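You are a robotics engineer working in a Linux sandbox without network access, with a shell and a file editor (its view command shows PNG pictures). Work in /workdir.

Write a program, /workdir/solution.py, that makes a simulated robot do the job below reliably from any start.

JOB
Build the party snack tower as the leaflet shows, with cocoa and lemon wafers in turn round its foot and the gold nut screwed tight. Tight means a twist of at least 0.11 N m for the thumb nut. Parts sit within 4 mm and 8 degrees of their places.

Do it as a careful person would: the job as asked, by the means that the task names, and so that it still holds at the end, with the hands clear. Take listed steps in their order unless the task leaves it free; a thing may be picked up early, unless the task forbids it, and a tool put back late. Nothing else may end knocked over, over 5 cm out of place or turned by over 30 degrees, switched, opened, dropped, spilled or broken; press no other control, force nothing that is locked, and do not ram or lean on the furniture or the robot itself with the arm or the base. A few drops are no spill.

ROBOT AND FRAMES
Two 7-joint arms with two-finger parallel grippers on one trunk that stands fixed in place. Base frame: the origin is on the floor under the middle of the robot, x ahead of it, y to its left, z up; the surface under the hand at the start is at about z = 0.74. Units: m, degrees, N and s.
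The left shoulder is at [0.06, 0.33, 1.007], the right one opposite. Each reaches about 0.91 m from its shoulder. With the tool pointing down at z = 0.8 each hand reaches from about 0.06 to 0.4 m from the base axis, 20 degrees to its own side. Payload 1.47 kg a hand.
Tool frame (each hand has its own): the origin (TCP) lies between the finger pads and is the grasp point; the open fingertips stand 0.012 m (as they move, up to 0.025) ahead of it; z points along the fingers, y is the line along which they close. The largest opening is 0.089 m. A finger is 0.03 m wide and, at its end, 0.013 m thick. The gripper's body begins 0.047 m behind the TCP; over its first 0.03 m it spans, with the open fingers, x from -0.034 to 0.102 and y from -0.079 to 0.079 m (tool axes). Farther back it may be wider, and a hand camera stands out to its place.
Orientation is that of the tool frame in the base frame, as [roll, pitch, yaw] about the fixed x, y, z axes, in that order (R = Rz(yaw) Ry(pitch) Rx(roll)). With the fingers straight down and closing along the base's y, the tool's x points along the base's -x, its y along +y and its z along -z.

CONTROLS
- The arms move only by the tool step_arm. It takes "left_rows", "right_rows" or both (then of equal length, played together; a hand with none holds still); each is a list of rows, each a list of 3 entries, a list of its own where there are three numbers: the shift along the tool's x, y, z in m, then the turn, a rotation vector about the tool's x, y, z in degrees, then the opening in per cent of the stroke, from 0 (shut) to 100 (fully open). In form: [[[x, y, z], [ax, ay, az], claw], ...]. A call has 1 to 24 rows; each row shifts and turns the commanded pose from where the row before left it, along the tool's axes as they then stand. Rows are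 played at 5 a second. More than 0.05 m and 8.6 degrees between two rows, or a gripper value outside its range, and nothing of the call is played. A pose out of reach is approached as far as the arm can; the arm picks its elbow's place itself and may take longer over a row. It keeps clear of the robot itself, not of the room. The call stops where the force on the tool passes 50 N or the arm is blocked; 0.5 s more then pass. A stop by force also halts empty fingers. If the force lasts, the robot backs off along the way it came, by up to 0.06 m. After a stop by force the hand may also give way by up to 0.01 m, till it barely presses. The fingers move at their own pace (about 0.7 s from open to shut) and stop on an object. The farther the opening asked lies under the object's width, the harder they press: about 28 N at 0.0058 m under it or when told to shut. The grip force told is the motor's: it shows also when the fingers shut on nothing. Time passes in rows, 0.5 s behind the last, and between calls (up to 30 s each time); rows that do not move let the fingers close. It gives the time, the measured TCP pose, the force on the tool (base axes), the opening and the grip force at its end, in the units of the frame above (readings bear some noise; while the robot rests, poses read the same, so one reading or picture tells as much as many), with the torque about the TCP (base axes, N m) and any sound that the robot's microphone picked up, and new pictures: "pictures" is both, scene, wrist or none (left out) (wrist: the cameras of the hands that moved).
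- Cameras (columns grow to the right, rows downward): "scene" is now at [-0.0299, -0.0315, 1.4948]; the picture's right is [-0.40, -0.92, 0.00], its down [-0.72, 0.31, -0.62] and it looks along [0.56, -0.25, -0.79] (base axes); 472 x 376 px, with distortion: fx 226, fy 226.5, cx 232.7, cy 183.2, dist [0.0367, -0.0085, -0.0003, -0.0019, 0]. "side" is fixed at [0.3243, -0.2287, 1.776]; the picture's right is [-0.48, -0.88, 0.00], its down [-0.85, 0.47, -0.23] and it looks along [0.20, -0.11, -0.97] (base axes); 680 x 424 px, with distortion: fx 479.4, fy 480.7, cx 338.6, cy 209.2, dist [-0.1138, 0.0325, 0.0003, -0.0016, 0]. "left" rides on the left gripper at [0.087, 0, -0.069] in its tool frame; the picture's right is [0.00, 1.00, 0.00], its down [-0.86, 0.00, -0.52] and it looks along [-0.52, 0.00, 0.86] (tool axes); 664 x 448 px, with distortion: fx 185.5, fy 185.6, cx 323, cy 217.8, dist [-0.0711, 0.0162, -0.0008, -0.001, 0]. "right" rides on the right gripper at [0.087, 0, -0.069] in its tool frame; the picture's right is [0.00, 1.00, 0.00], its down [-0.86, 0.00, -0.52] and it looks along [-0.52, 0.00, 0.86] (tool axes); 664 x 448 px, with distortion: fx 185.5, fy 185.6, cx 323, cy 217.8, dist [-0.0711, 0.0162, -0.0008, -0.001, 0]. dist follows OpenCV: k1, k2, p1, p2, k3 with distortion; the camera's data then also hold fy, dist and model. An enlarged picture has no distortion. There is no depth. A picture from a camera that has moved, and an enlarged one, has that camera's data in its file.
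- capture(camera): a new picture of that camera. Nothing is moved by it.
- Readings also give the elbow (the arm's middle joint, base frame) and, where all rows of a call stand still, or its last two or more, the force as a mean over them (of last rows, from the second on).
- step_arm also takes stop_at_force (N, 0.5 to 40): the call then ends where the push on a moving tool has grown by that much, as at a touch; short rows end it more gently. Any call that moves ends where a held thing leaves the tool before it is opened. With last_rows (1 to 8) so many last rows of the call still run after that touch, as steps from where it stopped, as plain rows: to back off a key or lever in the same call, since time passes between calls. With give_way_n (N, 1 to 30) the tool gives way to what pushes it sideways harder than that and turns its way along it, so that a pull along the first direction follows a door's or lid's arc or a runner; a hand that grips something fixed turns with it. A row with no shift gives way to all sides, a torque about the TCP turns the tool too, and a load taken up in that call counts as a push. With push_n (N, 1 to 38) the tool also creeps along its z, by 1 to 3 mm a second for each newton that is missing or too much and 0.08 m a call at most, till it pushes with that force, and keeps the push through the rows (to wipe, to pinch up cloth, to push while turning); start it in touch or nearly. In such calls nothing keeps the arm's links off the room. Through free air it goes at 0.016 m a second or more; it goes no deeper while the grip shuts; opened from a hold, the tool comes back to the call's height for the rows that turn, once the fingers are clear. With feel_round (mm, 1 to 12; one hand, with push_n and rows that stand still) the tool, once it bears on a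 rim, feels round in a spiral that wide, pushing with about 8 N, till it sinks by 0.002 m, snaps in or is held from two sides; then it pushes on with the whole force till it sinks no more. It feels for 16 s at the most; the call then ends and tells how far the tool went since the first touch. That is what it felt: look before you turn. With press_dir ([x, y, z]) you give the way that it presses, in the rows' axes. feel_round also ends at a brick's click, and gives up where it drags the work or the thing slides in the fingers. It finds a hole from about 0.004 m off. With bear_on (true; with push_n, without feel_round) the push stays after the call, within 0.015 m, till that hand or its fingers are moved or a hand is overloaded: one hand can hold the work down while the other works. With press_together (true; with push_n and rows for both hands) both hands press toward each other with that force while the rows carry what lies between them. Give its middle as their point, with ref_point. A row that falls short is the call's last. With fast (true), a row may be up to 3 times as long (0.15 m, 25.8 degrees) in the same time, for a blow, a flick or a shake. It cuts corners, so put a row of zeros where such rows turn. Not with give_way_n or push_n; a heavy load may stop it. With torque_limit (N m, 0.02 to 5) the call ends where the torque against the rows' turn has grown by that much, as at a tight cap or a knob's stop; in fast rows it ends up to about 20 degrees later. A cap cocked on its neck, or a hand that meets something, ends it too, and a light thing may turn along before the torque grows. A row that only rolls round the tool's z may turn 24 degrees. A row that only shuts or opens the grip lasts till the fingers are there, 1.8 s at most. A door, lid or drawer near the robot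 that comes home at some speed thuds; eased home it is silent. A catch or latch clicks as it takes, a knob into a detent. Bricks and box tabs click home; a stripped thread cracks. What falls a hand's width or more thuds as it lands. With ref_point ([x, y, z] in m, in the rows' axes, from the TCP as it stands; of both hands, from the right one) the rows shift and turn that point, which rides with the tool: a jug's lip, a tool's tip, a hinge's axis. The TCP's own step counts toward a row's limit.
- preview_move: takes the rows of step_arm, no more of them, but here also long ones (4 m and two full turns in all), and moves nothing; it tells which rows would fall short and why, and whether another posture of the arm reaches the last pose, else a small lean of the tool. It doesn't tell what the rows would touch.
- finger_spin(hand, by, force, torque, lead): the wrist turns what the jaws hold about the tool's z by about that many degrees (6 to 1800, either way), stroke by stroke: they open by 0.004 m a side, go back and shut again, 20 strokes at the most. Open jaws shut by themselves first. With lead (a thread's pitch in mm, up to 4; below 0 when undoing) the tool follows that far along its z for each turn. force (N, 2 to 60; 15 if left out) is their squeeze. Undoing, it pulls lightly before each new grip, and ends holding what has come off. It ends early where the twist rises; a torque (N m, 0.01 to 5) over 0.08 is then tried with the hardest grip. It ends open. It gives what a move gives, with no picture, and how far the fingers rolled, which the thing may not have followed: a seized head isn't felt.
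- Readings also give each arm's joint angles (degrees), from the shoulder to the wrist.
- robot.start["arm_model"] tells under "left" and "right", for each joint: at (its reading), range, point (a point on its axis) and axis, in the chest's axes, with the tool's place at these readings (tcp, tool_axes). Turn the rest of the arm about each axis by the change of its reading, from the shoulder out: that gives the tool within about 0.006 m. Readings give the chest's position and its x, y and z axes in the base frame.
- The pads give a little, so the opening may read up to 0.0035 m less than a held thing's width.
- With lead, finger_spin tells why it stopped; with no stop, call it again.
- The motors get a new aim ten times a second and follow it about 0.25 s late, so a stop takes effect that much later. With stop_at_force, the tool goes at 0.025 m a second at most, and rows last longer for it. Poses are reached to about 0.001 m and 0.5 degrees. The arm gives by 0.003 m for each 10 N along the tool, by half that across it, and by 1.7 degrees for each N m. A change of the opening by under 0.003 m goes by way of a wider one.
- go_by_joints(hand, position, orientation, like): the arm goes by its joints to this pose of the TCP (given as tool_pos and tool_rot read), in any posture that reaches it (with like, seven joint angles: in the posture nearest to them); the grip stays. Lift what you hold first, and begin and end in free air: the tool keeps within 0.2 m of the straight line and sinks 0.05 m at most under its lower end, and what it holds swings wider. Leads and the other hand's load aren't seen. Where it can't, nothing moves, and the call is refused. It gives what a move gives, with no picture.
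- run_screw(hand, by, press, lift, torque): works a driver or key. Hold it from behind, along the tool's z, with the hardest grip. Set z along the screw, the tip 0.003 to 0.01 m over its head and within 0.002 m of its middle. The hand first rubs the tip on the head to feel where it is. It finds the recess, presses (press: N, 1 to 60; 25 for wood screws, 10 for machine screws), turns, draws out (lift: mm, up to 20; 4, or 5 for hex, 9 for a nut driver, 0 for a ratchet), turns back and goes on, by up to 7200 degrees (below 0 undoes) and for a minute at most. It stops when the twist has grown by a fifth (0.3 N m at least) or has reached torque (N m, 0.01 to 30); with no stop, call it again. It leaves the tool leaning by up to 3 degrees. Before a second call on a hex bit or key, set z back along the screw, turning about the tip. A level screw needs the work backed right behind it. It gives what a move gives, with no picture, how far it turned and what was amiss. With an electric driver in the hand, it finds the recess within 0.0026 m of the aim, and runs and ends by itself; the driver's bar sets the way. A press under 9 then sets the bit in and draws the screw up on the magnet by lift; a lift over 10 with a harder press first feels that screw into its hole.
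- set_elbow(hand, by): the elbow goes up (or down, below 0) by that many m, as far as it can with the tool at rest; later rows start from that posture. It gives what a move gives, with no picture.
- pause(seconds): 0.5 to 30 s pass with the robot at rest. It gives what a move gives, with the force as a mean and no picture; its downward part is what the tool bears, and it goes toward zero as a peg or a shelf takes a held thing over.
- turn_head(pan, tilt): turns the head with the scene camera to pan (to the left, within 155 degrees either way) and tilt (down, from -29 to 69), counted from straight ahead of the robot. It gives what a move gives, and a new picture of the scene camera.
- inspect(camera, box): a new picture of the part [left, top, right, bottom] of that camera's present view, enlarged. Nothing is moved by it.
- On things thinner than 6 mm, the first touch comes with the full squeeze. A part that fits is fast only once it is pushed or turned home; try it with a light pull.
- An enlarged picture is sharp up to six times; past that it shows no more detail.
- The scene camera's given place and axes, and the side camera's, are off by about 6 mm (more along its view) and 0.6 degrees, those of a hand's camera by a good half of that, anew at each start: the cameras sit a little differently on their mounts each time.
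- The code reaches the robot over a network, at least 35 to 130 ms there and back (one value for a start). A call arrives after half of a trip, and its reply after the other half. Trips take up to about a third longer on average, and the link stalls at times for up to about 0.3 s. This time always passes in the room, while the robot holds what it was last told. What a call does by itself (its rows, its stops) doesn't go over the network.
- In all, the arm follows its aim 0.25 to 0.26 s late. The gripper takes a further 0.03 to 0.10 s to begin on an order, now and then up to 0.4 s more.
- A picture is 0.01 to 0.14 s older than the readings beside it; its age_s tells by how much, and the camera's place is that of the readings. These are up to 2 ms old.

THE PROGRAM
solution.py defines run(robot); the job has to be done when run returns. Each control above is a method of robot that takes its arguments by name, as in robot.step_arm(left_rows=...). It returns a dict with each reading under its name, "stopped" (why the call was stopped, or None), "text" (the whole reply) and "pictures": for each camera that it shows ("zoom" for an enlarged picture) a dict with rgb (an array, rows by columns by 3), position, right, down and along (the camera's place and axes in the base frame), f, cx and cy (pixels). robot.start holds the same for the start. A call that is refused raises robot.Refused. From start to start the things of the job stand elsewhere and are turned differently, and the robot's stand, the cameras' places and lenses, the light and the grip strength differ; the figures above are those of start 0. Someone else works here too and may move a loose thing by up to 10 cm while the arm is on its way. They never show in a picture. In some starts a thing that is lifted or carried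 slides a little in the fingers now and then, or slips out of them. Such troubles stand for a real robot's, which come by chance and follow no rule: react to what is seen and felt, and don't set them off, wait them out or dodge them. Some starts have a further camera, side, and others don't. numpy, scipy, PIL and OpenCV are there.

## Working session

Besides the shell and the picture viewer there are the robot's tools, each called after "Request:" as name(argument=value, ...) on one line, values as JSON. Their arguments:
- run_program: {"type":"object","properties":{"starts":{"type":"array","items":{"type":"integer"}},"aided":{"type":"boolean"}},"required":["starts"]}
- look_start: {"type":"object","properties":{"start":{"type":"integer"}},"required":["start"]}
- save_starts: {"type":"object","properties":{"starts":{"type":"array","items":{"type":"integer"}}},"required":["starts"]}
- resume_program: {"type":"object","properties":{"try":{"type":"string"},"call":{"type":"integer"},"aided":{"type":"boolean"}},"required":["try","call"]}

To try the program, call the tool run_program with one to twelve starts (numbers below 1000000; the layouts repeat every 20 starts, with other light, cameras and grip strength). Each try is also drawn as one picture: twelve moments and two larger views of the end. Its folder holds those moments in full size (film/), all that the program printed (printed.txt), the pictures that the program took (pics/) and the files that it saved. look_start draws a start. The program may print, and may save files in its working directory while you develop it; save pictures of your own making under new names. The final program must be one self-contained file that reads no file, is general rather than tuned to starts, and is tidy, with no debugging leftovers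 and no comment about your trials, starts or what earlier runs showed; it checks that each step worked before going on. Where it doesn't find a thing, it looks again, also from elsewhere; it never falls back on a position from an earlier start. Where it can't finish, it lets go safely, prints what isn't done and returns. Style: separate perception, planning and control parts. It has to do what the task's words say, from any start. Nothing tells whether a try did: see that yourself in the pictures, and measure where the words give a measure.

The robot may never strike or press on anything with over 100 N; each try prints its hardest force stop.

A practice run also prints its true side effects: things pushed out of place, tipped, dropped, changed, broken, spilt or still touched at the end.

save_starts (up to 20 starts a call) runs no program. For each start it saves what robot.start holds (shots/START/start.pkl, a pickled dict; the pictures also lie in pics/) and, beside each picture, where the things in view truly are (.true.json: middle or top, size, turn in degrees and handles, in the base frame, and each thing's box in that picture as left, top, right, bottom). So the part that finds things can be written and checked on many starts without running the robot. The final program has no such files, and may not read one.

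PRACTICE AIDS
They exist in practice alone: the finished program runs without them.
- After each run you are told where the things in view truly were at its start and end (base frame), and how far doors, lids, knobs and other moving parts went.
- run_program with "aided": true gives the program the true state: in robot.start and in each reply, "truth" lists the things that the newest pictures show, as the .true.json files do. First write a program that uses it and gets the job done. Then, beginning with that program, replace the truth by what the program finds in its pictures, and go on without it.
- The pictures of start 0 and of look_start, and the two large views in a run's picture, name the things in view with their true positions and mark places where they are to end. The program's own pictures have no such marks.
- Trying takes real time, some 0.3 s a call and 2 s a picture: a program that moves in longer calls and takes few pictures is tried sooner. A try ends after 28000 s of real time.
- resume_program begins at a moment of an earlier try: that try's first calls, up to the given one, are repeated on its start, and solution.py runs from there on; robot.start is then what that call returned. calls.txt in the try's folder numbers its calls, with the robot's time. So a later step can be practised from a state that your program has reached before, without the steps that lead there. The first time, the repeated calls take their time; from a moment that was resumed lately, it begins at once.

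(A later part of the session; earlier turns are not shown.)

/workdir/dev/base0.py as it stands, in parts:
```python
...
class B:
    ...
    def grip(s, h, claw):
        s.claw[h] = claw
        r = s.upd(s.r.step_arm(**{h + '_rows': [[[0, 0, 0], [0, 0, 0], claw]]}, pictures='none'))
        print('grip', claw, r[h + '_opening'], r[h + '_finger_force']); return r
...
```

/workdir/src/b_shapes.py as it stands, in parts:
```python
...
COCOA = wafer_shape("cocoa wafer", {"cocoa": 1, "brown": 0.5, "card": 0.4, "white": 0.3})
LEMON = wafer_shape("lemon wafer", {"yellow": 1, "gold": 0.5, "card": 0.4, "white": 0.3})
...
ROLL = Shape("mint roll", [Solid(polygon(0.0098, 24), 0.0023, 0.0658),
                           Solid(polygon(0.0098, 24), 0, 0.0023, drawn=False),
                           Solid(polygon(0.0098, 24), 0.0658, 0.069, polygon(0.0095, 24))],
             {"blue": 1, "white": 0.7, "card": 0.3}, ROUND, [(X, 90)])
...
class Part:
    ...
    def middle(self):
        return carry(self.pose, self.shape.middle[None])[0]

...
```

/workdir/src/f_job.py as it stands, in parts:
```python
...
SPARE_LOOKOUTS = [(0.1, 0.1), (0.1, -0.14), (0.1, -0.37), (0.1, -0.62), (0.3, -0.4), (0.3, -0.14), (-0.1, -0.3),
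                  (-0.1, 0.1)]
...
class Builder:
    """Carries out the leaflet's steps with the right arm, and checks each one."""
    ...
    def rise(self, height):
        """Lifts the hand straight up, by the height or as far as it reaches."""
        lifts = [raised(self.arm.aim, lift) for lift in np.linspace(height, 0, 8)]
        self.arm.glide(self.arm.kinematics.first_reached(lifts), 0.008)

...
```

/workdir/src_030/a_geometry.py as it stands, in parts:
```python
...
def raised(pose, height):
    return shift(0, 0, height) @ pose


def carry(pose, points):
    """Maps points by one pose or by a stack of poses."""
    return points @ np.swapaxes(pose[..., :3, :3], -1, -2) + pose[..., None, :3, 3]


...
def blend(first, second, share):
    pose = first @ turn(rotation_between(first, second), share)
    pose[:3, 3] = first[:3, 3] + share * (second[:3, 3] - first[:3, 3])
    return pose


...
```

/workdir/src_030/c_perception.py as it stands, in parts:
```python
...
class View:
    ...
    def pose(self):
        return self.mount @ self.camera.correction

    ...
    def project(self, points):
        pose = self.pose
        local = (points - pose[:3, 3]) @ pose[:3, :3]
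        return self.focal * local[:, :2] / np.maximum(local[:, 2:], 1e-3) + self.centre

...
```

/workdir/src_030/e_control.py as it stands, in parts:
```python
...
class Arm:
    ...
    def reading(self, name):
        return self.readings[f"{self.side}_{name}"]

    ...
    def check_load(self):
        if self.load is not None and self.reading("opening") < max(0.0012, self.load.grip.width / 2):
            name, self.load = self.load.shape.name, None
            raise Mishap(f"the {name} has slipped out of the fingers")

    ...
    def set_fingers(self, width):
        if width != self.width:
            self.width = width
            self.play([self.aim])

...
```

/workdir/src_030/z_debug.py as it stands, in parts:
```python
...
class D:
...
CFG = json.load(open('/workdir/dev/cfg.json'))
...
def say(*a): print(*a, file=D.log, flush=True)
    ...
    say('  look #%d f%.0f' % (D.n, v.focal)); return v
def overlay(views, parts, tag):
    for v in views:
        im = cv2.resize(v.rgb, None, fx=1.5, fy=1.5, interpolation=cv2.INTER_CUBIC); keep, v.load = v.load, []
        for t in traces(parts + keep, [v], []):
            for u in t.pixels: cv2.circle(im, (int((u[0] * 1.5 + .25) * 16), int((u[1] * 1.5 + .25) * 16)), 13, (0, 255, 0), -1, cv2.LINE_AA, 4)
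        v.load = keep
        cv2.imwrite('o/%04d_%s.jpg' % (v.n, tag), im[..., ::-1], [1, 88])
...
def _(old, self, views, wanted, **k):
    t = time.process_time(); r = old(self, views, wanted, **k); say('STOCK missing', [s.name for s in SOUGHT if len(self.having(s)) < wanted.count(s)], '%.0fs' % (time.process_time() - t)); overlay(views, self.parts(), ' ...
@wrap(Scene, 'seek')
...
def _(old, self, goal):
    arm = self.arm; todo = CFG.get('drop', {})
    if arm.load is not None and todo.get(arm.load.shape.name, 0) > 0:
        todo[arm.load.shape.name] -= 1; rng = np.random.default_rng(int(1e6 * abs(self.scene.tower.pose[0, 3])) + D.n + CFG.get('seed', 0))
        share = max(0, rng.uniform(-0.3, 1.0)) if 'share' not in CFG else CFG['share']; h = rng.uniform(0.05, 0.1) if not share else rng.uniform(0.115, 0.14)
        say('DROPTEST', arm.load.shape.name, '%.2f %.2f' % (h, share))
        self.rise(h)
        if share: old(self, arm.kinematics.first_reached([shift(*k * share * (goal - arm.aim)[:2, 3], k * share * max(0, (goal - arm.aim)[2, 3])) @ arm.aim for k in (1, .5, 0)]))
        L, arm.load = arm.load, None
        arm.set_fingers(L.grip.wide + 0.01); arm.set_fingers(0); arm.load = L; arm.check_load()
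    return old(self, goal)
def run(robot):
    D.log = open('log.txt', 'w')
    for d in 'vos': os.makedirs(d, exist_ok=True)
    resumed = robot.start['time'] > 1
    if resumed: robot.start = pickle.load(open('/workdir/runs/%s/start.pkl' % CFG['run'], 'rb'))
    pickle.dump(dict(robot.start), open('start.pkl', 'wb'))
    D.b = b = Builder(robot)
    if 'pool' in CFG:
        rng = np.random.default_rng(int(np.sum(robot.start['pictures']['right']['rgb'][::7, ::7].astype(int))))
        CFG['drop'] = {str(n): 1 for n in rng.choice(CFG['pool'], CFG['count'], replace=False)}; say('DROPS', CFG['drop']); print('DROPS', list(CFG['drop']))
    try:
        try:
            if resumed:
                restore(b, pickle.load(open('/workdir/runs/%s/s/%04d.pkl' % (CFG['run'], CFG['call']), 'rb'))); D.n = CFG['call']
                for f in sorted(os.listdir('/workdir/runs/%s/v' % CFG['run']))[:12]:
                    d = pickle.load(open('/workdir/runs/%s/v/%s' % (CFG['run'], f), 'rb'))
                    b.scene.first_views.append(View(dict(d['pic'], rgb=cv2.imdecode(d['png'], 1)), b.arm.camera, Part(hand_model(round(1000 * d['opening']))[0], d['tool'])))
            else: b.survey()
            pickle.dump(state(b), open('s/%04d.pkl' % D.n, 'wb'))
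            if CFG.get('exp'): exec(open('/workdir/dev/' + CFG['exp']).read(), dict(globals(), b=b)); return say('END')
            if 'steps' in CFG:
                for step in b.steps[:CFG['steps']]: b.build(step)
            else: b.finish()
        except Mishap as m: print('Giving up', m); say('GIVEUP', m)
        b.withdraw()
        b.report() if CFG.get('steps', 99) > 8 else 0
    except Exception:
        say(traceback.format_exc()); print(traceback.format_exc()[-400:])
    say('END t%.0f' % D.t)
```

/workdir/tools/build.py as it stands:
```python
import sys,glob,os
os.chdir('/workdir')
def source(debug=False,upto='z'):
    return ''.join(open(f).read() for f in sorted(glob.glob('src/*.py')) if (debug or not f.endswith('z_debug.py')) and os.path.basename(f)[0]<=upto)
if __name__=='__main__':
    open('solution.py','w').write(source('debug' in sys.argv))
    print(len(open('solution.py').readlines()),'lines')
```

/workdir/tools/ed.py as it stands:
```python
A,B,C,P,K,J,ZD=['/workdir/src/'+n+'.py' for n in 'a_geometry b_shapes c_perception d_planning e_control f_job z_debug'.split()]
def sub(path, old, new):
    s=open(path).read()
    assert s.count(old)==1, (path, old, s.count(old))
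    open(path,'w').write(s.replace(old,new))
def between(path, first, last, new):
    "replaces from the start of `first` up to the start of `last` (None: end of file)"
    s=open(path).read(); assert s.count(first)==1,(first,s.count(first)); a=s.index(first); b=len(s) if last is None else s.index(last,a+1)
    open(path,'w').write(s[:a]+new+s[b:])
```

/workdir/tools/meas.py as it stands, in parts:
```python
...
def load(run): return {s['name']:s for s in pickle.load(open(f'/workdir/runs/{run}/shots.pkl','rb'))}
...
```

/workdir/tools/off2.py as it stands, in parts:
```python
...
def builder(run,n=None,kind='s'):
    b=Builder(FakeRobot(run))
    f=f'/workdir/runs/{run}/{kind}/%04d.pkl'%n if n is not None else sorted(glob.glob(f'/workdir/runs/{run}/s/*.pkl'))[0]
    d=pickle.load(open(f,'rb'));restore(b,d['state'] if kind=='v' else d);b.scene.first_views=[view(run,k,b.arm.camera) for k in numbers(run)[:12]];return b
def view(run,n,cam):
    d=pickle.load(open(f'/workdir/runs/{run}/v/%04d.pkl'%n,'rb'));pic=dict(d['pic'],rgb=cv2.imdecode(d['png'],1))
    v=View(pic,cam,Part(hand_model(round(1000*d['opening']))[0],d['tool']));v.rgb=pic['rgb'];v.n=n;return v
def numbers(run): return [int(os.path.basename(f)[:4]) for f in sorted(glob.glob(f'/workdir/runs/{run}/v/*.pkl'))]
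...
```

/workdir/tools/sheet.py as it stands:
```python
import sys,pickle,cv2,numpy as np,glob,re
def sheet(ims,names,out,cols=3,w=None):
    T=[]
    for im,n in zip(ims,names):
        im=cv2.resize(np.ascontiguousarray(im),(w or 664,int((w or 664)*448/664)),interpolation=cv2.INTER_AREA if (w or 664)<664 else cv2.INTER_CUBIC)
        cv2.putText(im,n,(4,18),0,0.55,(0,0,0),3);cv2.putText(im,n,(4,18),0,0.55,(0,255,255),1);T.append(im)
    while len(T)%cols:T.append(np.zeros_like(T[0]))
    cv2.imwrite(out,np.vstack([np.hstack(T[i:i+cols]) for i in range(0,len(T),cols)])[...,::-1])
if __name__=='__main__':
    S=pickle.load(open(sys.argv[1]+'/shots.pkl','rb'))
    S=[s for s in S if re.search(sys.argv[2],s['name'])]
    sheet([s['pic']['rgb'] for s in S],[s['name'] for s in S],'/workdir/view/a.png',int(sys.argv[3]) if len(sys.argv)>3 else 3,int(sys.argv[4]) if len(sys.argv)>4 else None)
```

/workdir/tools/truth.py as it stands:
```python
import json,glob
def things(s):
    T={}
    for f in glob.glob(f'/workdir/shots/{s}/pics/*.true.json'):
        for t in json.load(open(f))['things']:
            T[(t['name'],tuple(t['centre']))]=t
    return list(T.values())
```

```bash
cd /workdir; cat > /tmp/e.py <<'EOF'
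from ed import *
sub(ZD,"""def overlay(views, parts, tag):
    for v in views:""","""def overlay(views, parts, tag):
    for v in views if CFG.get('overlay') else []:""")
sub(ZD,"""    if arm.load is not None and todo.get(arm.load.shape.name, 0) > 0:
""","""    if arm.load is not None and todo.get(arm.load.shape.name, 0) > 0 and CFG.get('tower'):
        c = self.scene.tower.pose[:3, 3]; at = lambda p: np.linalg.norm((carry(p @ arm.load.pose, arm.load.shape.middle[None])[0] - c)[:2])
        done = sum(s.shape is arm.load.shape for s in self.scene.tower.filled); rng = np.random.default_rng(int(1e6 * abs(c[0])) + D.n)
        if at(goal) < 0.06 and at(arm.aim) < 0.15 and rng.uniform() < 1 / {ROLL: 6 - done, COCOA: 3 - done, LEMON: 3 - done}.get(arm.load.shape, 1):
            todo[arm.load.shape.name] -= 1; share = rng.uniform(0.3, 2); top = raised(goal, max(0, (arm.aim - goal)[2, 3]))
            say('DROPTEST', arm.load.shape.name, '%.2f' % share)
            old(self, blend(arm.aim, top, share) if share < 1 else blend(top, goal, share - 1))
            L, arm.load = arm.load, None
            arm.set_fingers(L.grip.wide + 0.01); arm.set_fingers(0); arm.load = L
            if arm.reading('opening') > 0.0012: arm.set_fingers(L.grip.wide); self.rise(0.1); arm.set_fingers(0)
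            arm.check_load()
    elif arm.load is not None and todo.get(arm.load.shape.name, 0) > 0:
""")
sub(ZD,"""    D.b = b = Builder(robot)
""","""    D.b = b = Builder(robot)
    if CFG.get('quick'): b.vain_searches = 2; SPARE_LOOKOUTS[:] = [(0.1, 0.1)]
""")
EOF
cd tools; PYTHONPATH=. python3 /tmp/e.py; cd ..; echo '{"tower":1,"quick":1,"pool":["post","cocoa wafer","lemon wafer","large collar","upper tier","nut","mint roll","small collar","star"],"count":3}' > dev/cfg.json; python3 tools/build.py debug
```

```text
2071 lines
```

Request:
run_program(starts=[1,2,3,4,5,7,8,9,10,12])

```text
start 1: the program ran to its end; ended at 717 s after 361 calls; force stops 0; side effects: none; picture: runs/033_start1/film.png
truly, at the start (base frame, m): tower base middle [0.374, -0.204, 0.757], turned -89.0 degrees; six-sided post middle [0.59, -0.435, 0.831], turned -90.0 degrees; cocoa wafer middle [0.377, -0.472, 0.786], turned -156.0 degrees; lemon wafer middle [0.454, -0.519, 0.786], turned -26.0 degrees; cocoa wafer middle [0.334, -0.348, 0.786], turned 123.0 degrees; lemon wafer middle [0.452, -0.347, 0.786], turned 113.0 degrees; cocoa wafer middle [0.34, -0.577, 0.786], turned -33.0 degrees; lemon wafer middle [0.502, -0.425, 0.786], turned 124.0 degrees; upper tier middle [0.583, -0.243, 0.753], turned -90.0 degrees; mint roll middle [0.354, -0.402, 0.775], turned 174.0 degrees; mint roll middle [0.3, -0.418, 0.775], turned -144.0 degrees; mint roll middle [0.541, -0.489, 0.775], turned 68.0 degrees; mint roll middle [0.401, -0.406, 0.775], turned -67.0 degrees; mint roll middle [0.567, -0.636, 0.775], turned 9.0 degrees; mint roll middle [0.497, -0.369, 0.775], turned 66.0 degrees; large gold collar middle [0.359, 0.01, 0.757], turned 64.0 degrees
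truly, at the end (base frame, m): tower base middle [0.372, -0.205, 0.757], turned -89.0 degrees; six-sided post middle [0.372, -0.205, 0.838], turned 92.0 degrees; cocoa wafer middle [0.345, -0.253, 0.798], turned -29.0 degrees; lemon wafer middle [0.4, -0.252, 0.798], turned -149.0 degrees; cocoa wafer middle [0.426, -0.204, 0.798], turned 91.0 degrees; lemon wafer middle [0.399, -0.157, 0.798], turned -29.0 degrees; cocoa wafer middle [0.344, -0.158, 0.798], turned 31.0 degrees; lemon wafer middle [0.318, -0.206, 0.798], turned 91.0 degrees; upper tier middle [0.372, -0.205, 0.9], turned -27.0 degrees; mint roll middle [0.354, -0.402, 0.775], turned 174.0 degrees; mint roll middle [0.3, -0.418, 0.775], turned -144.0 degrees; mint roll middle [0.541, -0.489, 0.775], turned 68.0 degrees; mint roll middle [0.401, -0.406, 0.775], turned -67.0 degrees; mint roll middle [0.567, -0.636, 0.775], turned 9.0 degrees; mint roll middle [0.497, -0.369, 0.775], turned 66.0 degrees; large gold collar middle [0.372, -0.205, 0.769], turned 152.0 degrees
DROPS ['nut', 'cocoa wafer', 'star']
Mishap: the cocoa wafer has slipped out of the fingers.
Mishap: the nut was not between the fingers.
Mishap: the nut has slipped out of the fingers.
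Mishap: no nut is to be found.
Giving up the step with the nut does not come off
Not done: 1 x nut not in place, 6 x mint roll not in place, 1 x small collar not in place, 1 x star not in place, nut not tight.

start 2: the program ran to its end; ended at 1331 s after 590 calls; force stops 0; side effects: none; picture: runs/033_start2/film.png
truly, at the start (base frame, m): tower base middle [0.445, -0.145, 0.757], turned -90.0 degrees; six-sided post middle [0.64, -0.385, 0.831], turned -90.0 degrees; cocoa wafer middle [0.322, -0.062, 0.786], turned -83.0 degrees; lemon wafer middle [0.589, -0.093, 0.786], turned 141.0 degrees; cocoa wafer middle [0.532, -0.547, 0.786], turned -62.0 degrees; lemon wafer middle [0.376, -0.547, 0.786], turned 78.0 degrees; cocoa wafer middle [0.537, -0.484, 0.786], turned -92.0 degrees; lemon wafer middle [0.462, -0.529, 0.786], turned 119.0 degrees; upper tier middle [0.538, -0.315, 0.753], turned -87.0 degrees; mint roll middle [0.383, -0.264, 0.775], turned -4.0 degrees; mint roll middle [0.669, -0.178, 0.775], turned -52.0 degrees; mint roll middle [0.421, -0.325, 0.775], turned 163.0 degrees; mint roll middle [0.402, -0.432, 0.775], turned -34.0 degrees; mint roll middle [0.601, -0.444, 0.775], turned -20.0 degrees; mint roll middle [0.406, -0.384, 0.775], turned 39.0 degrees; large gold collar middle [0.411, 0.071, 0.757], turned -90.0 degrees
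truly, at the end (base frame, m): tower base middle [0.445, -0.145, 0.757], turned -90.0 degrees; six-sided post middle [0.445, -0.145, 0.838], turned 90.0 degrees; cocoa wafer middle [0.417, -0.192, 0.798], turned -30.0 degrees; lemon wafer middle [0.471, -0.193, 0.798], turned 30.0 degrees; cocoa wafer middle [0.418, -0.097, 0.798], turned -150.0 degrees; lemon wafer middle [0.472, -0.098, 0.798], turned 150.0 degrees; cocoa wafer middle [0.499, -0.145, 0.798], turned 89.0 degrees; lemon wafer middle [0.391, -0.144, 0.798], turned -90.0 degrees; upper tier middle [0.445, -0.145, 0.9], turned -151.0 degrees; mint roll middle [0.403, -0.145, 0.927], turned 153.0 degrees; mint roll middle [0.425, -0.109, 0.927], turned 142.0 degrees; mint roll middle [0.466, -0.181, 0.927], turned 73.0 degrees; mint roll middle [0.424, -0.181, 0.927], turned -50.0 degrees; mint roll middle [0.487, -0.145, 0.927], turned 112.0 degrees; mint roll middle [0.467, -0.11, 0.927], turned -109.0 degrees; large gold collar middle [0.446, -0.146, 0.769], turned -152.0 degrees
DROPS ['star', 'cocoa wafer', 'large collar']
Mishap: the cocoa wafer has slipped out of the fingers.
Mishap: the large collar has slipped out of the fingers.
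Mishap: the star has slipped out of the fingers.
Mishap: no star is to be found.
Giving up the step with the star does not come off
Not done: 1 x star not in place.

start 3: the program ran to its end; ended at 890 s after 359 calls; force stops 0; side effects: none; picture: runs/033_start3/film.png
truly, at the start (base frame, m): tower base middle [0.367, -0.209, 0.757], turned 4.0 degrees; six-sided post middle [0.59, -0.385, 0.831], turned -90.0 degrees; cocoa wafer middle [0.367, -0.558, 0.786], turned 149.0 degrees; lemon wafer middle [0.545, -0.117, 0.786], turned 40.0 degrees; cocoa wafer middle [0.482, -0.409, 0.786], turned 55.0 degrees; lemon wafer middle [0.717, -0.451, 0.786], turned 1.0 degrees; cocoa wafer middle [0.295, -0.529, 0.786], turned -69.0 degrees; lemon wafer middle [0.415, -0.4, 0.786], turned -65.0 degrees; upper tier middle [0.585, -0.255, 0.753], turned -90.0 degrees; mint roll middle [0.545, -0.052, 0.775], turned 129.0 degrees; mint roll middle [0.663, -0.434, 0.775], turned 42.0 degrees; mint roll middle [0.432, -0.334, 0.775], turned -168.0 degrees; mint roll middle [0.445, -0.489, 0.775], turned -55.0 degrees; mint roll middle [0.299, -0.394, 0.775], turned -123.0 degrees; mint roll middle [0.343, -0.346, 0.775], turned 45.0 degrees; large gold collar middle [0.366, 0.05, 0.757], turned -84.0 degrees
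truly, at the end (base frame, m): tower base middle [0.367, -0.209, 0.757], turned 4.0 degrees; six-sided post middle [0.367, -0.209, 0.838], turned 63.0 degrees; cocoa wafer middle [0.364, -0.155, 0.798], turned -176.0 degrees; lemon wafer middle [0.319, -0.185, 0.798], turned -117.0 degrees; cocoa wafer middle [0.321, -0.239, 0.798], turned 123.0 degrees; lemon wafer middle [0.413, -0.179, 0.798], turned -56.0 degrees; cocoa wafer middle [0.41, -0.25, 0.804], turned 63.0 degrees; lemon wafer middle [0.369, -0.264, 0.798], turned 4.0 degrees; upper tier middle [0.585, -0.255, 0.753], turned -90.0 degrees; mint roll middle [0.545, -0.052, 0.775], turned 129.0 degrees; mint roll middle [0.663, -0.434, 0.775], turned 42.0 degrees; mint roll middle [0.432, -0.334, 0.775], turned -168.0 degrees; mint roll middle [0.445, -0.489, 0.775], turned -55.0 degrees; mint roll middle [0.299, -0.394, 0.775], turned -123.0 degrees; mint roll middle [0.343, -0.346, 0.775], turned 45.0 degrees; large gold collar middle [0.366, 0.05, 0.757], turned -84.0 degrees
DROPS ['cocoa wafer', 'post', 'upper tier']
Mishap: the post has slipped out of the fingers.
Mishap: the cocoa wafer has slipped out of the fingers.
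Mishap: there is no room to set the lemon wafer in.
Mishap: no cocoa wafer is to be found.
Mishap: no cocoa wafer is to be found.
Giving up the step with the cocoa wafer does not come off
Not done: 1 x cocoa wafer not in place, 1 x large collar not in place, 1 x upper tier not in place, 1 x nut not in place, 6 x mint roll not in place, 1 x small collar not in place, 1 x star not in place, nut not tight.

start 4: the program ran to its end; ended at 724 s after 373 calls; force stops 0; side effects: none; picture: runs/033_start4/film.png
truly, at the start (base frame, m): tower base middle [0.395, -0.195, 0.757], turned -90.0 degrees; six-sided post middle [0.59, -0.435, 0.831], turned -90.0 degrees; cocoa wafer middle [0.543, -0.463, 0.786], turned 48.0 degrees; lemon wafer middle [0.373, -0.528, 0.786], turned 152.0 degrees; cocoa wafer middle [0.402, -0.614, 0.786], turned 37.0 degrees; lemon wafer middle [0.362, -0.428, 0.786], turned -100.0 degrees; cocoa wafer middle [0.682, -0.521, 0.786], turned 21.0 degrees; lemon wafer middle [0.424, -0.392, 0.786], turned 161.0 degrees; upper tier middle [0.57, -0.295, 0.753], turned -87.0 degrees; mint roll middle [0.441, -0.546, 0.775], turned 86.0 degrees; mint roll middle [0.287, -0.189, 0.775], turned 92.0 degrees; mint roll middle [0.376, -0.341, 0.775], turned 147.0 degrees; mint roll middle [0.522, -0.586, 0.775], turned 76.0 degrees; mint roll middle [0.411, -0.455, 0.775], turned -82.0 degrees; mint roll middle [0.467, -0.337, 0.775], turned 113.0 degrees; large gold collar middle [0.386, 0.024, 0.757], turned -92.0 degrees
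truly, at the end (base frame, m): tower base middle [0.395, -0.195, 0.757], turned -90.0 degrees; six-sided post middle [0.395, -0.195, 0.838], turned 90.0 degrees; cocoa wafer middle [0.368, -0.149, 0.798], turned 30.0 degrees; lemon wafer middle [0.423, -0.242, 0.798], turned -150.0 degrees; cocoa wafer middle [0.45, -0.195, 0.798], turned -90.0 degrees; lemon wafer middle [0.341, -0.196, 0.798], turned -90.0 degrees; cocoa wafer middle [0.368, -0.242, 0.798], turned -30.0 degrees; lemon wafer middle [0.422, -0.148, 0.798], turned -30.0 degrees; upper tier middle [0.395, -0.195, 0.9], turned 149.0 degrees; mint roll middle [0.441, -0.546, 0.775], turned 86.0 degrees; mint roll middle [0.287, -0.189, 0.775], turned 92.0 degrees; mint roll middle [0.376, -0.341, 0.775], turned 147.0 degrees; mint roll middle [0.522, -0.586, 0.775], turned 76.0 degrees; mint roll middle [0.411, -0.455, 0.775], turned -82.0 degrees; mint roll middle [0.467, -0.337, 0.775], turned 113.0 degrees; large gold collar middle [0.395, -0.195, 0.769], turned -4.0 degrees
DROPS ['nut', 'large collar', 'star']
Mishap: the large collar has slipped out of the fingers.
Mishap: the nut has slipped out of the fingers.
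Mishap: the arm stopped on its way: stopped (right hand): the held thing left the tool; the commanded pose is now the measured one.
Mishap: the nut has slipped out of the fingers.
Mishap: no nut is to be found.
Giving up the step with the nut does not come off
Not done: 1 x nut not in place, 6 x mint roll not in place, 1 x small collar not in place, 1 x star not in place, nut not tight.

start 5: the program ran to its end; ended at 399 s after 131 calls; force stops 0; side effects: none; picture: runs/033_start5/film.png
truly, at the start (base frame, m): tower base middle [0.395, -0.145, 0.757], turned -90.0 degrees; six-sided post middle [0.59, -0.385, 0.831], turned -90.0 degrees; cocoa wafer middle [0.524, -0.383, 0.786], turned -80.0 degrees; lemon wafer middle [0.4, -0.387, 0.786], turned -165.0 degrees; cocoa wafer middle [0.402, -0.533, 0.786], turned -173.0 degrees; lemon wafer middle [0.438, -0.583, 0.786], turned -165.0 degrees; cocoa wafer middle [0.35, -0.49, 0.786], turned 75.0 degrees; lemon wafer middle [0.461, -0.409, 0.786], turned -172.0 degrees; upper tier middle [0.567, -0.246, 0.753], turned -96.0 degrees; mint roll middle [0.513, -0.498, 0.775], turned -108.0 degrees; mint roll middle [0.369, -0.267, 0.775], turned -65.0 degrees; mint roll middle [0.615, -0.139, 0.775], turned -19.0 degrees; mint roll middle [0.396, -0.337, 0.775], turned 150.0 degrees; mint roll middle [0.331, -0.398, 0.775], turned 34.0 degrees; mint roll middle [0.457, -0.341, 0.775], turned 58.0 degrees; large gold collar middle [0.372, 0.056, 0.757], turned 179.0 degrees
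truly, at the end (base frame, m): tower base middle [0.395, -0.145, 0.757], turned -90.0 degrees; six-sided post middle [0.395, -0.134, 0.85], turned -30.0 degrees; cocoa wafer middle [0.524, -0.383, 0.786], turned -80.0 degrees; lemon wafer middle [0.4, -0.387, 0.786], turned -165.0 degrees; cocoa wafer middle [0.402, -0.533, 0.786], turned -173.0 degrees; lemon wafer middle [0.438, -0.583, 0.786], turned -165.0 degrees; cocoa wafer middle [0.35, -0.49, 0.786], turned 75.0 degrees; lemon wafer middle [0.461, -0.409, 0.786], turned -172.0 degrees; upper tier middle [0.567, -0.246, 0.753], turned -96.0 degrees; mint roll middle [0.513, -0.498, 0.775], turned -108.0 degrees; mint roll middle [0.369, -0.267, 0.775], turned -65.0 degrees; mint roll middle [0.615, -0.139, 0.775], turned -19.0 degrees; mint roll middle [0.396, -0.337, 0.775], turned 150.0 degrees; mint roll middle [0.331, -0.398, 0.775], turned 34.0 degrees; mint roll middle [0.457, -0.341, 0.775], turned 58.0 degrees; large gold collar middle [0.372, 0.056, 0.757], turned 179.0 degrees
DROPS ['lemon wafer', 'star', 'post']
Mishap: the post has slipped out of the fingers.
Mishap: no post is to be found.
Giving up the step with the post does not come off
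Not done: 1 x post not in place, 3 x cocoa wafer not in place, 3 x lemon wafer not in place, 1 x large collar not in place, 1 x upper tier not in place, 1 x nut not in place, 6 x mint roll not in place, 1 x small collar not in place, 1 x star not in place, nut not tight.

start 7: the program ran to its end; ended at 799 s after 326 calls; force stops 0; side effects: none; picture: runs/033_start7/film.png
truly, at the start (base frame, m): tower base middle [0.395, -0.195, 0.757], turned -90.0 degrees; six-sided post middle [0.59, -0.435, 0.831], turned -90.0 degrees; cocoa wafer middle [0.449, -0.495, 0.786], turned 24.0 degrees; lemon wafer middle [0.484, -0.407, 0.786], turned 117.0 degrees; cocoa wafer middle [0.643, -0.524, 0.786], turned -104.0 degrees; lemon wafer middle [0.474, -0.323, 0.786], turned -8.0 degrees; cocoa wafer middle [0.338, -0.332, 0.786], turned 79.0 degrees; lemon wafer middle [0.374, -0.409, 0.786], turned -49.0 degrees; upper tier middle [0.584, -0.313, 0.753], turned -87.0 degrees; mint roll middle [0.611, -0.152, 0.775], turned 45.0 degrees; mint roll middle [0.534, -0.45, 0.775], turned 163.0 degrees; mint roll middle [0.274, -0.081, 0.775], turned -23.0 degrees; mint roll middle [0.493, -0.603, 0.775], turned 26.0 degrees; mint roll middle [0.504, -0.514, 0.775], turned 156.0 degrees; mint roll middle [0.439, -0.434, 0.775], turned 5.0 degrees; large gold collar middle [0.409, -0.004, 0.757], turned -90.0 degrees
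truly, at the end (base frame, m): tower base middle [0.395, -0.195, 0.757], turned -90.0 degrees; six-sided post middle [0.395, -0.195, 0.838], turned -30.0 degrees; cocoa wafer middle [0.422, -0.147, 0.798], turned -30.0 degrees; lemon wafer middle [0.368, -0.148, 0.798], turned 31.0 degrees; cocoa wafer middle [0.342, -0.195, 0.798], turned -90.0 degrees; lemon wafer middle [0.405, -0.217, 0.82], turned -141.0 degrees; cocoa wafer middle [0.422, -0.242, 0.798], turned -150.0 degrees; lemon wafer middle [0.368, -0.242, 0.798], turned -30.0 degrees; upper tier middle [0.584, -0.313, 0.753], turned -87.0 degrees; mint roll middle [0.611, -0.152, 0.775], turned 45.0 degrees; mint roll middle [0.534, -0.45, 0.775], turned 163.0 degrees; mint roll middle [0.274, -0.081, 0.775], turned -23.0 degrees; mint roll middle [0.493, -0.603, 0.775], turned 26.0 degrees; mint roll middle [0.504, -0.514, 0.775], turned 156.0 degrees; mint roll middle [0.439, -0.434, 0.775], turned 5.0 degrees; large gold collar middle [0.409, -0.004, 0.757], turned -90.0 degrees
DROPS ['small collar', 'lemon wafer', 'star']
Mishap: the lemon wafer has slipped out of the fingers.
Mishap: no lemon wafer is to be found.
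Mishap: no lemon wafer is to be found.
Giving up the step with the cocoa wafer does not come off
Not done: 1 x lemon wafer not in place, 1 x large collar not in place, 1 x upper tier not in place, 1 x nut not in place, 6 x mint roll not in place, 1 x small collar not in place, 1 x star not in place, nut not tight.

start 8: the program ran to its end; ended at 677 s after 365 calls; force stops 0; side effects: none; picture: runs/033_start8/film.png
truly, at the start (base frame, m): tower base middle [0.358, -0.186, 0.757], turned -174.0 degrees; six-sided post middle [0.59, -0.435, 0.831], turned -90.0 degrees; cocoa wafer middle [0.334, -0.329, 0.786], turned 88.0 degrees; lemon wafer middle [0.404, -0.379, 0.786], turned 116.0 degrees; cocoa wafer middle [0.367, -0.455, 0.786], turned -136.0 degrees; lemon wafer middle [0.451, -0.613, 0.786], turned -118.0 degrees; cocoa wafer middle [0.46, -0.332, 0.786], turned 149.0 degrees; lemon wafer middle [0.539, -0.498, 0.786], turned 28.0 degrees; upper tier middle [0.586, -0.315, 0.753], turned -92.0 degrees; mint roll middle [0.641, -0.191, 0.775], turned -8.0 degrees; mint roll middle [0.441, -0.549, 0.775], turned 51.0 degrees; mint roll middle [0.311, -0.424, 0.775], turned 39.0 degrees; mint roll middle [0.484, -0.236, 0.775], turned -100.0 degrees; mint roll middle [0.449, -0.45, 0.775], turned -127.0 degrees; mint roll middle [0.56, -0.22, 0.775], turned -57.0 degrees; large gold collar middle [0.354, 0.007, 0.757], turned -88.0 degrees
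truly, at the end (base frame, m): tower base middle [0.358, -0.186, 0.757], turned -174.0 degrees; six-sided post middle [0.358, -0.186, 0.838], turned -53.0 degrees; cocoa wafer middle [0.315, -0.218, 0.798], turned 126.0 degrees; lemon wafer middle [0.363, -0.239, 0.798], turned 6.0 degrees; cocoa wafer middle [0.408, -0.209, 0.798], turned 66.0 degrees; lemon wafer middle [0.309, -0.165, 0.798], turned -114.0 degrees; cocoa wafer middle [0.352, -0.133, 0.798], turned -174.0 degrees; lemon wafer middle [0.459, -0.159, 0.77], turned -81.0 degrees; upper tier middle [0.586, -0.315, 0.753], turned -92.0 degrees; mint roll middle [0.641, -0.191, 0.775], turned -8.0 degrees; mint roll middle [0.441, -0.549, 0.775], turned 51.0 degrees; mint roll middle [0.311, -0.424, 0.775], turned 39.0 degrees; mint roll middle [0.484, -0.236, 0.775], turned -100.0 degrees; mint roll middle [0.449, -0.45, 0.775], turned -127.0 degrees; mint roll middle [0.56, -0.22, 0.775], turned -57.0 degrees; large gold collar middle [0.354, 0.007, 0.757], turned -88.0 degrees
DROPS ['star', 'lemon wafer', 'mint roll']
Mishap: the lemon wafer has slipped out of the fingers.
Mishap: the lemon wafer has slipped out of the fingers.
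Mishap: there is no way to take the lemon wafer.
Mishap: there is no way to take the lemon wafer.
Mishap: there is no way to take the lemon wafer.
Mishap: there is no way to take the lemon wafer.
Mishap: there is no way to take the lemon wafer.
Mishap: there is no way to take the lemon wafer.
Mishap: there is no way to take the lemon wafer.
Mishap: there is no way to take the lemon wafer.
Mishap: there is no way to take the lemon wafer.
Mishap: there is no way to take the lemon wafer.
Mishap: there is no way to take the lemon wafer.
Mishap: there is no way to take the lemon wafer.
Mishap: there is no way to take the lemon wafer.
Giving up the step with the cocoa wafer does not come off
Not done: 1 x lemon wafer not in place, 1 x large collar not in place, 1 x upper tier not in place, 1 x nut not in place, 6 x mint roll not in place, 1 x small collar not in place, 1 x star not in place, nut not tight.

start 9: the program ran to its end; ended at 1263 s after 479 calls; force stops 0; side effects: none; picture: runs/033_start9/film.png
truly, at the start (base frame, m): tower base middle [0.357, -0.133, 0.757], turned -94.0 degrees; six-sided post middle [0.54, -0.385, 0.831], turned -90.0 degrees; cocoa wafer middle [0.428, -0.342, 0.786], turned -176.0 degrees; lemon wafer middle [0.263, -0.537, 0.786], turned 106.0 degrees; cocoa wafer middle [0.432, -0.483, 0.786], turned -134.0 degrees; lemon wafer middle [0.282, -0.438, 0.786], turned -6.0 degrees; cocoa wafer middle [0.347, -0.279, 0.786], turned 122.0 degrees; lemon wafer middle [0.264, -0.366, 0.786], turned -51.0 degrees; upper tier middle [0.528, -0.22, 0.753], turned -89.0 degrees; mint roll middle [0.287, -0.292, 0.775], turned -157.0 degrees; mint roll middle [0.425, -0.287, 0.775], turned 68.0 degrees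; mint roll middle [0.51, -0.528, 0.775], turned -133.0 degrees; mint roll middle [0.603, -0.435, 0.775], turned 37.0 degrees; mint roll middle [0.328, -0.395, 0.775], turned -163.0 degrees; mint roll middle [0.463, -0.393, 0.775], turned 23.0 degrees; large gold collar middle [0.344, 0.075, 0.757], turned -100.0 degrees
truly, at the end (base frame, m): tower base middle [0.357, -0.132, 0.757], turned -94.0 degrees; six-sided post middle [0.357, -0.133, 0.838], turned 26.0 degrees; cocoa wafer middle [0.332, -0.084, 0.798], turned -153.0 degrees; lemon wafer middle [0.381, -0.18, 0.798], turned 27.0 degrees; cocoa wafer middle [0.333, -0.168, 0.811], turned -34.0 degrees; lemon wafer middle [0.303, -0.13, 0.798], turned -94.0 degrees; cocoa wafer middle [0.411, -0.136, 0.798], turned -93.0 degrees; lemon wafer middle [0.387, -0.087, 0.798], turned -34.0 degrees; upper tier middle [0.528, -0.22, 0.753], turned -89.0 degrees; mint roll middle [0.287, -0.292, 0.775], turned -157.0 degrees; mint roll middle [0.425, -0.287, 0.775], turned 68.0 degrees; mint roll middle [0.51, -0.528, 0.775], turned -133.0 degrees; mint roll middle [0.603, -0.435, 0.775], turned 37.0 degrees; mint roll middle [0.328, -0.395, 0.775], turned -163.0 degrees; mint roll middle [0.463, -0.393, 0.775], turned 23.0 degrees; large gold collar middle [0.344, 0.075, 0.757], turned -100.0 degrees
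DROPS ['mint roll', 'upper tier', 'cocoa wafer']
Mishap: the cocoa wafer has slipped out of the fingers.
Mishap: the cocoa wafer does not go in.
Mishap: no cocoa wafer is to be found.
Mishap: no cocoa wafer is to be found.
Giving up the step with the cocoa wafer does not come off
Not done: 1 x cocoa wafer not in place, 1 x large collar not in place, 1 x upper tier not in place, 1 x nut not in place, 6 x mint roll not in place, 1 x small collar not in place, 1 x star not in place, nut not tight.

start 10: the program ran to its end; ended at 782 s after 419 calls; force stops 0; side effects: none; picture: runs/033_start10/film.png
truly, at the start (base frame, m): tower base middle [0.465, -0.149, 0.757], turned -95.0 degrees; six-sided post middle [0.64, -0.385, 0.831], turned -90.0 degrees; cocoa wafer middle [0.41, -0.513, 0.786], turned -51.0 degrees; lemon wafer middle [0.465, -0.563, 0.786], turned -1.0 degrees; cocoa wafer middle [0.479, -0.304, 0.786], turned -117.0 degrees; lemon wafer middle [0.479, -0.372, 0.786], turned -2.0 degrees; cocoa wafer middle [0.367, -0.407, 0.786], turned 2.0 degrees; lemon wafer middle [0.576, -0.48, 0.786], turned -33.0 degrees; upper tier middle [0.635, -0.255, 0.753], turned -90.0 degrees; mint roll middle [0.379, -0.349, 0.775], turned 31.0 degrees; mint roll middle [0.429, -0.444, 0.775], turned -178.0 degrees; mint roll middle [0.428, -0.277, 0.775], turned 125.0 degrees; mint roll middle [0.659, -0.148, 0.775], turned 131.0 degrees; mint roll middle [0.606, -0.154, 0.775], turned -27.0 degrees; mint roll middle [0.674, -0.551, 0.775], turned -75.0 degrees; large gold collar middle [0.416, 0.043, 0.757], turned 180.0 degrees
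truly, at the end (base frame, m): tower base middle [0.464, -0.148, 0.757], turned -95.0 degrees; six-sided post middle [0.464, -0.148, 0.838], turned -95.0 degrees; cocoa wafer middle [0.41, -0.143, 0.798], turned -95.0 degrees; lemon wafer middle [0.441, -0.099, 0.798], turned -155.0 degrees; cocoa wafer middle [0.494, -0.104, 0.798], turned 145.0 degrees; lemon wafer middle [0.432, -0.192, 0.798], turned 145.0 degrees; cocoa wafer middle [0.487, -0.198, 0.798], turned -155.0 degrees; lemon wafer middle [0.518, -0.152, 0.798], turned 85.0 degrees; upper tier middle [0.464, -0.148, 0.9], turned 146.0 degrees; mint roll middle [0.379, -0.349, 0.775], turned 31.0 degrees; mint roll middle [0.429, -0.444, 0.775], turned -178.0 degrees; mint roll middle [0.415, -0.321, 0.75], turned 164.0 degrees; mint roll middle [0.659, -0.148, 0.775], turned 131.0 degrees; mint roll middle [0.606, -0.154, 0.775], turned -27.0 degrees; mint roll middle [0.674, -0.551, 0.775], turned -75.0 degrees; large gold collar middle [0.464, -0.147, 0.769], turned 128.0 degrees
DROPS ['nut', 'mint roll', 'star']
Mishap: the nut has slipped out of the fingers.
Mishap: there is no way to take the nut.
Mishap: there is no way to take the nut.
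Mishap: there is no way to take the nut.
Mishap: there is no way to take the nut.
Mishap: there is no way to take the nut.
Mishap: there is no way to take the nut.
Mishap: there is no way to take the nut.
Mishap: there is no way to take the nut.
Mishap: there is no way to take the nut.
Giving up the step with the nut does not come off
Not done: 1 x nut not in place, 6 x mint roll not in place, 1 x small collar not in place, 1 x star not in place, nut not tight.

start 12: the program ran to its end; ended at 307 s after 107 calls; force stops 0; side effects: none; picture: runs/033_start12/film.png
truly, at the start (base frame, m): tower base middle [0.445, -0.145, 0.757], turned -90.0 degrees; six-sided post middle [0.64, -0.385, 0.831], turned -90.0 degrees; cocoa wafer middle [0.36, -0.415, 0.786], turned -108.0 degrees; lemon wafer middle [0.491, -0.298, 0.786], turned 147.0 degrees; cocoa wafer middle [0.571, -0.54, 0.786], turned -74.0 degrees; lemon wafer middle [0.455, -0.447, 0.786], turned -67.0 degrees; cocoa wafer middle [0.368, -0.495, 0.786], turned 74.0 degrees; lemon wafer middle [0.746, -0.461, 0.786], turned 134.0 degrees; upper tier middle [0.612, -0.288, 0.753], turned -89.0 degrees; mint roll middle [0.531, -0.384, 0.775], turned -78.0 degrees; mint roll middle [0.615, -0.53, 0.775], turned 140.0 degrees; mint roll middle [0.441, -0.262, 0.775], turned -97.0 degrees; mint roll middle [0.419, -0.368, 0.775], turned 148.0 degrees; mint roll middle [0.418, -0.313, 0.775], turned 37.0 degrees; mint roll middle [0.538, -0.429, 0.775], turned -12.0 degrees; large gold collar middle [0.435, 0.056, 0.757], turned -85.0 degrees
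truly, at the end (base frame, m): tower base middle [0.445, -0.145, 0.757], turned -90.0 degrees; six-sided post middle [0.197, -0.109, 0.058], turned 4.0 degrees; cocoa wafer middle [0.36, -0.415, 0.786], turned -108.0 degrees; lemon wafer middle [0.491, -0.298, 0.786], turned 147.0 degrees; cocoa wafer middle [0.571, -0.54, 0.786], turned -74.0 degrees; lemon wafer middle [0.455, -0.447, 0.786], turned -67.0 degrees; cocoa wafer middle [0.368, -0.495, 0.786], turned 74.0 degrees; lemon wafer middle [0.746, -0.461, 0.786], turned 134.0 degrees; upper tier middle [0.612, -0.288, 0.753], turned -89.0 degrees; mint roll middle [0.531, -0.384, 0.775], turned -78.0 degrees; mint roll middle [0.615, -0.53, 0.775], turned 140.0 degrees; mint roll middle [0.441, -0.262, 0.775], turned -97.0 degrees; mint roll middle [0.419, -0.368, 0.775], turned 148.0 degrees; mint roll middle [0.418, -0.313, 0.775], turned 37.0 degrees; mint roll middle [0.538, -0.429, 0.775], turned -12.0 degrees; large gold collar middle [0.435, 0.056, 0.757], turned -85.0 degrees
DROPS ['large collar', 'lemon wafer', 'post']
Mishap: the post has slipped out of the fingers.
Mishap: no post is to be found.
Giving up the step with the post does not come off
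Not done: 1 x post not in place, 3 x cocoa wafer not in place, 3 x lemon wafer not in place, 1 x large collar not in place, 1 x upper tier not in place, 1 x nut not in place, 6 x mint roll not in place, 1 x small collar not in place, 1 x star not in place, nut not tight.
```

```bash
cd /workdir; cp dev/solution_030.py solution.py; for r in runs/033_*; do echo "== $r"; grep -E "DROPTEST|MISHAP|^FOUND|EXAM.*False|^STOCK" $r/log.txt | uniq | awk '!(/no way/ && c++>0)' | cut -c1-110 | tail -n +2 | tr '\n' ';' | sed 's/has slipped out of the fingers/slip/g; s/STOCK missing//g'| cut -c1-900; echo; done; cat tools/crop.py
```

```text
== runs/033_start1
DROPTEST cocoa wafer 1.36;MISHAP #219 the cocoa wafer slip; [] 1s;MISHAP #299 the nut was not between the fingers;FOUND nut (532.0 -185.6 739.3 y-0.1 t0.0)68 2; [] 1s;DROPTEST nut 0.59;MISHAP #321 the nut slip;FOUND nut 2; ['nut'] 31s;FOUND nut 4; ['nut'] 46s;FOUND nut 8; ['nut'] 55s;MISHAP #358 no nut is to be found;

== runs/033_start10
DROPTEST nut 0.71;MISHAP #298 the nut slip;FOUND mint roll (425.2 -288.5 748.7 y-16.3 t90.0)78 2;FOUND nut (432.9 -268.2 773.9 y0.6 t180.0)69 2; [] 11s;FOUND mint roll (424.9 -288.0 748.7 y-15.9 t90.0)75 8;FOUND nut (432.7 -267.8 773.9 y-0.8 t180.0)64 8; [] 18s;MISHAP #332 there is no way to take the nut; [] 1s; [] 1s; [] 1s; [] 1s; [] 1s; [] 1s; [] 1s; [] 1s;

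== runs/033_start12
DROPTEST post 1.40;MISHAP #61 the post slip;FOUND post (545.6 48.0 855.0 y142.3 t133.2)44 2; [] 104s;FOUND post 4; ['post'] 101s;FOUND post 4; ['post'] 122s;FOUND post 8; ['post'] 172s;MISHAP #104 no post is to be found;

== runs/033_start2
DROPTEST cocoa wafer 1.76;MISHAP #166 the cocoa wafer slip; [] 1s;DROPTEST large collar 1.43;MISHAP #251 the large collar slip; [] 3s;EXAM mint roll False [-0.9 -0.7 4.9] tilt 1.3;DROPTEST star 1.17;MISHAP #550 the star slip;FOUND star 2; ['star'] 153s;FOUND star 4; ['star'] 126s;FOUND star 8; ['star'] 128s;MISHAP #587 no star is to be found;

== runs/033_start3
DROPTEST post 1.01;MISHAP #61 the post slip; [] 1s;DROPTEST cocoa wafer 1.15;MISHAP #145 the cocoa wafer slip;FOUND cocoa wafer (418.9 -286.8 743.0 y54.1 t15.0)41 2; [] 104s;FOUND cocoa wafer 5; ['cocoa wafer'] 130s;FOUND cocoa wafer 4; ['cocoa wafer'] 176s;FOUND cocoa wafer 8; ['cocoa wafer'] 164s;MISHAP #257 there is no room to set the lemon wafer in;FOUND cocoa wafer 2; ['cocoa wafer'] 97s;FOUND cocoa wafer (873.4 -452.8 747.4 y91.0 t38.4)44 4; [] 101s;FOUND cocoa wafer 4; ['cocoa wafer'] 102s;FOUND cocoa wafer 8; ['cocoa wafer'] 107s;MISHAP #318 no cocoa wafer is to be found;FOUND cocoa wafer 2; ['cocoa wafer'] 103s;FOUND cocoa wafer 4; ['cocoa wafer'] 102s;FOUND cocoa wafer 8; ['cocoa wafer'] 105s;MISHAP #356 no cocoa wafer is to be found;

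== runs/033_start4
DROPTEST large collar 1.67;MISHAP #256 the large collar slip; [] 1s;MISHAP #310 the nut slip;MISHAP #311 the arm stopped on its way: stopped (right hand): the held thing left the tool; the commanded pose;FOUND nut (547.1 -129.9 738.9 y-0.4 t0.0)71 2; [] 1s;DROPTEST nut 0.55;MISHAP #333 the nut slip;FOUND nut 2; ['nut'] 33s;FOUND nut 4; ['nut'] 51s;FOUND nut 8; ['nut'] 54s;MISHAP #370 no nut is to be found;

== runs/033_start5
DROPTEST post 1.39;MISHAP #61 the post slip;FOUND post (473.7 52.6 850.1 y-163.9 t133.4)63 2; [] 101s;FOUND post 5; ['post'] 103s;FOUND post (395.8 -145.1 761.2 y-26.9 t7.4)46 4; [] 115s;FOUND post 7; ['post'] 183s;FOUND post (395.8 -143.3 761.0 y30.2 t6.7)47 8; [] 183s;FOUND post 11; ['post'] 117s;MISHAP #128 no post is to be found;

== runs/033_start7
DROPTEST lemon wafer 1.02;MISHAP #84 the lemon wafer slip;FOUND lemon wafer 2; ['lemon wafer'] 102s;FOUND lemon wafer (322.3 209.0 741.4 y-90.1 t11.9)42 4; [] 106s;FOUND lemon wafer 4; ['lemon wafer'] 154s;FOUND lemon wafer (327.3 182.1 764.8 y91.5 t13.8)45 8; [] 168s;FOUND lemon wafer 8; ['lemon wafer'] 138s;MISHAP #262 no lemon wafer is to be found;FOUND lemon wafer 2; ['lemon wafer'] 98s;FOUND lemon wafer 4; ['lemon wafer'] 101s;FOUND lemon wafer (325.7 192.1 757.0 y91.0 t12.5)44 8; [] 104s;FOUND lemon wafer 8; ['lemon wafer'] 107s;MISHAP #305 no lemon wafer is to be found;

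== runs/033_start8
MISHAP #216 the lemon wafer slip;FOUND lemon wafer (537.4 -498.5 739.3 y27.5 t0.0)85 2; [] 4s;DROPTEST lemon wafer 0.61;MISHAP #238 the lemon wafer slip;FOUND lemon wafer (495.9 -153.0 743.0 y-84.3 t49.4)61 2; [] 104s;FOUND lemon wafer (499.2 -154.1 749.3 y-81.5 t64.2)75 5; [] 167s;MISHAP #263 there is no way to take the lemon wafer; [] 2s; [] 1s; [] 1s; [] 1s; [] 2s; [] 2s; [] 1s; [] 2s; [] 2s; [] 1s; [] 2s; [] 2s;

== runs/033_start9
DROPTEST cocoa wafer 1.22;MISHAP #139 the cocoa wafer slip;FOUND cocoa wafer (642.2 -149.1 753.3 y-0.2 t36.1)54 2; [] 104s;FOUND cocoa wafer 5; ['cocoa wafer'] 111s;FOUND cocoa wafer (310.2 162.6 758.9 y0.1 t9.2)41 4; [] 168s;FOUND cocoa wafer 4; ['cocoa wafer'] 162s;FOUND cocoa wafer (310.2 162.6 758.8 y0.1 t9.2)41 8; [] 126s;FOUND cocoa wafer 8; ['cocoa wafer'] 106s;MISHAP #264 the cocoa wafer does not go in;FOUND cocoa wafer 2; ['cocoa wafer'] 98s;FOUND cocoa wafer (319.9 -186.7 744.0 y-121.8 t11.8)51 4; [] 102s;FOUND cocoa wafer 7; ['cocoa wafer'] 105s;FOUND cocoa wafer (310.1 161.3 759.8 y0.0 t8.7)39 8; [] 107s;FOUND cocoa wafer 8; ['cocoa wafer'] 104s;MISHAP #386 no cocoa wafer is to be found;FOUND cocoa wafer (640.7 -154.1 755.9 y-0.3 t37.2)45 2; [] 100s;FOUND cocoa wafer 5; ['cocoa wafer'] 102s;FOUND cocoa wafer (320.5 -199.5 744.1 y-120.7 t24.5)41 4; [] 103s;FOUND cocoa wafer 7;

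exec(open('/workdir/tools/off2.py').read())
# crop.py RUN x y z size N N N ...
run=sys.argv[1]; c=np.array(list(map(float,sys.argv[2:5]))); r=float(sys.argv[5]); ims=[]
b=builder(run)
ns=list(map(int,sys.argv[6:]))
for n in ns:
    b=builder(run,n,'v'); v=view(run,n,b.arm.camera)
    u=v.project(c[None])[0]; s=r*v.focal/np.linalg.norm(v.pose[:3,3]-c); k=200/s
    im=cv2.warpAffine(v.rgb,np.array([[k,0,200-k*u[0]],[0,k,200-k*u[1]]]),(400,400),flags=cv2.INTER_CUBIC)
    cv2.putText(im,str(n),(5,20),0,0.6,(0,255,0),2); ims.append(im)
while len(ims)%4: ims.append(ims[0]*0)
cv2.imwrite('/workdir/view/a.png',np.vstack([np.hstack(ims[i:i+4]) for i in range(0,len(ims),4)])[...,::-1])
```

```bash
cd /workdir; export OMP_NUM_THREADS=1; cat > tools/t59.py <<'EOF'
exec(open('/workdir/tools/off2.py').read())
# t59.py RUN:CALL ... : the three audit views after a call, cropped round the tower
rows=[]
for a in sys.argv[1:]:
    run,n=a.split(':'); n=int(n); b=builder(run,n); ims=[]
    c=b.scene.tower.pose[:3,3]+[0,0,0.09]
    for k in [k for k in numbers(run) if k>n][:3]:
        v=view(run,k,b.arm.camera); u=v.project(c[None])[0]; s=0.15*v.focal/np.linalg.norm(v.pose[:3,3]-c); z=160/s
        im=cv2.warpAffine(v.rgb,np.array([[z,0,160-z*u[0]],[0,z,160-z*u[1]]]),(320,320),flags=cv2.INTER_CUBIC)
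        cv2.putText(im,'%s %d'%(run[4:],k),(5,20),0,0.6,(0,255,0),2); ims.append(im)
    rows.append(np.hstack(ims))
if len(rows)%2: rows.append(rows[0]*0)
cv2.imwrite('/workdir/view/a.png',np.vstack([np.hstack(rows[i:i+2]) for i in range(0,len(rows),2)])[...,::-1])
EOF
python3 tools/t59.py 033_start1:321 033_start10:298 033_start2:550 033_start3:145 033_start4:333 033_start5:61 033_start7:84 033_start8:238 033_start9:139 033_start12:61
```

```text
(no output)
```

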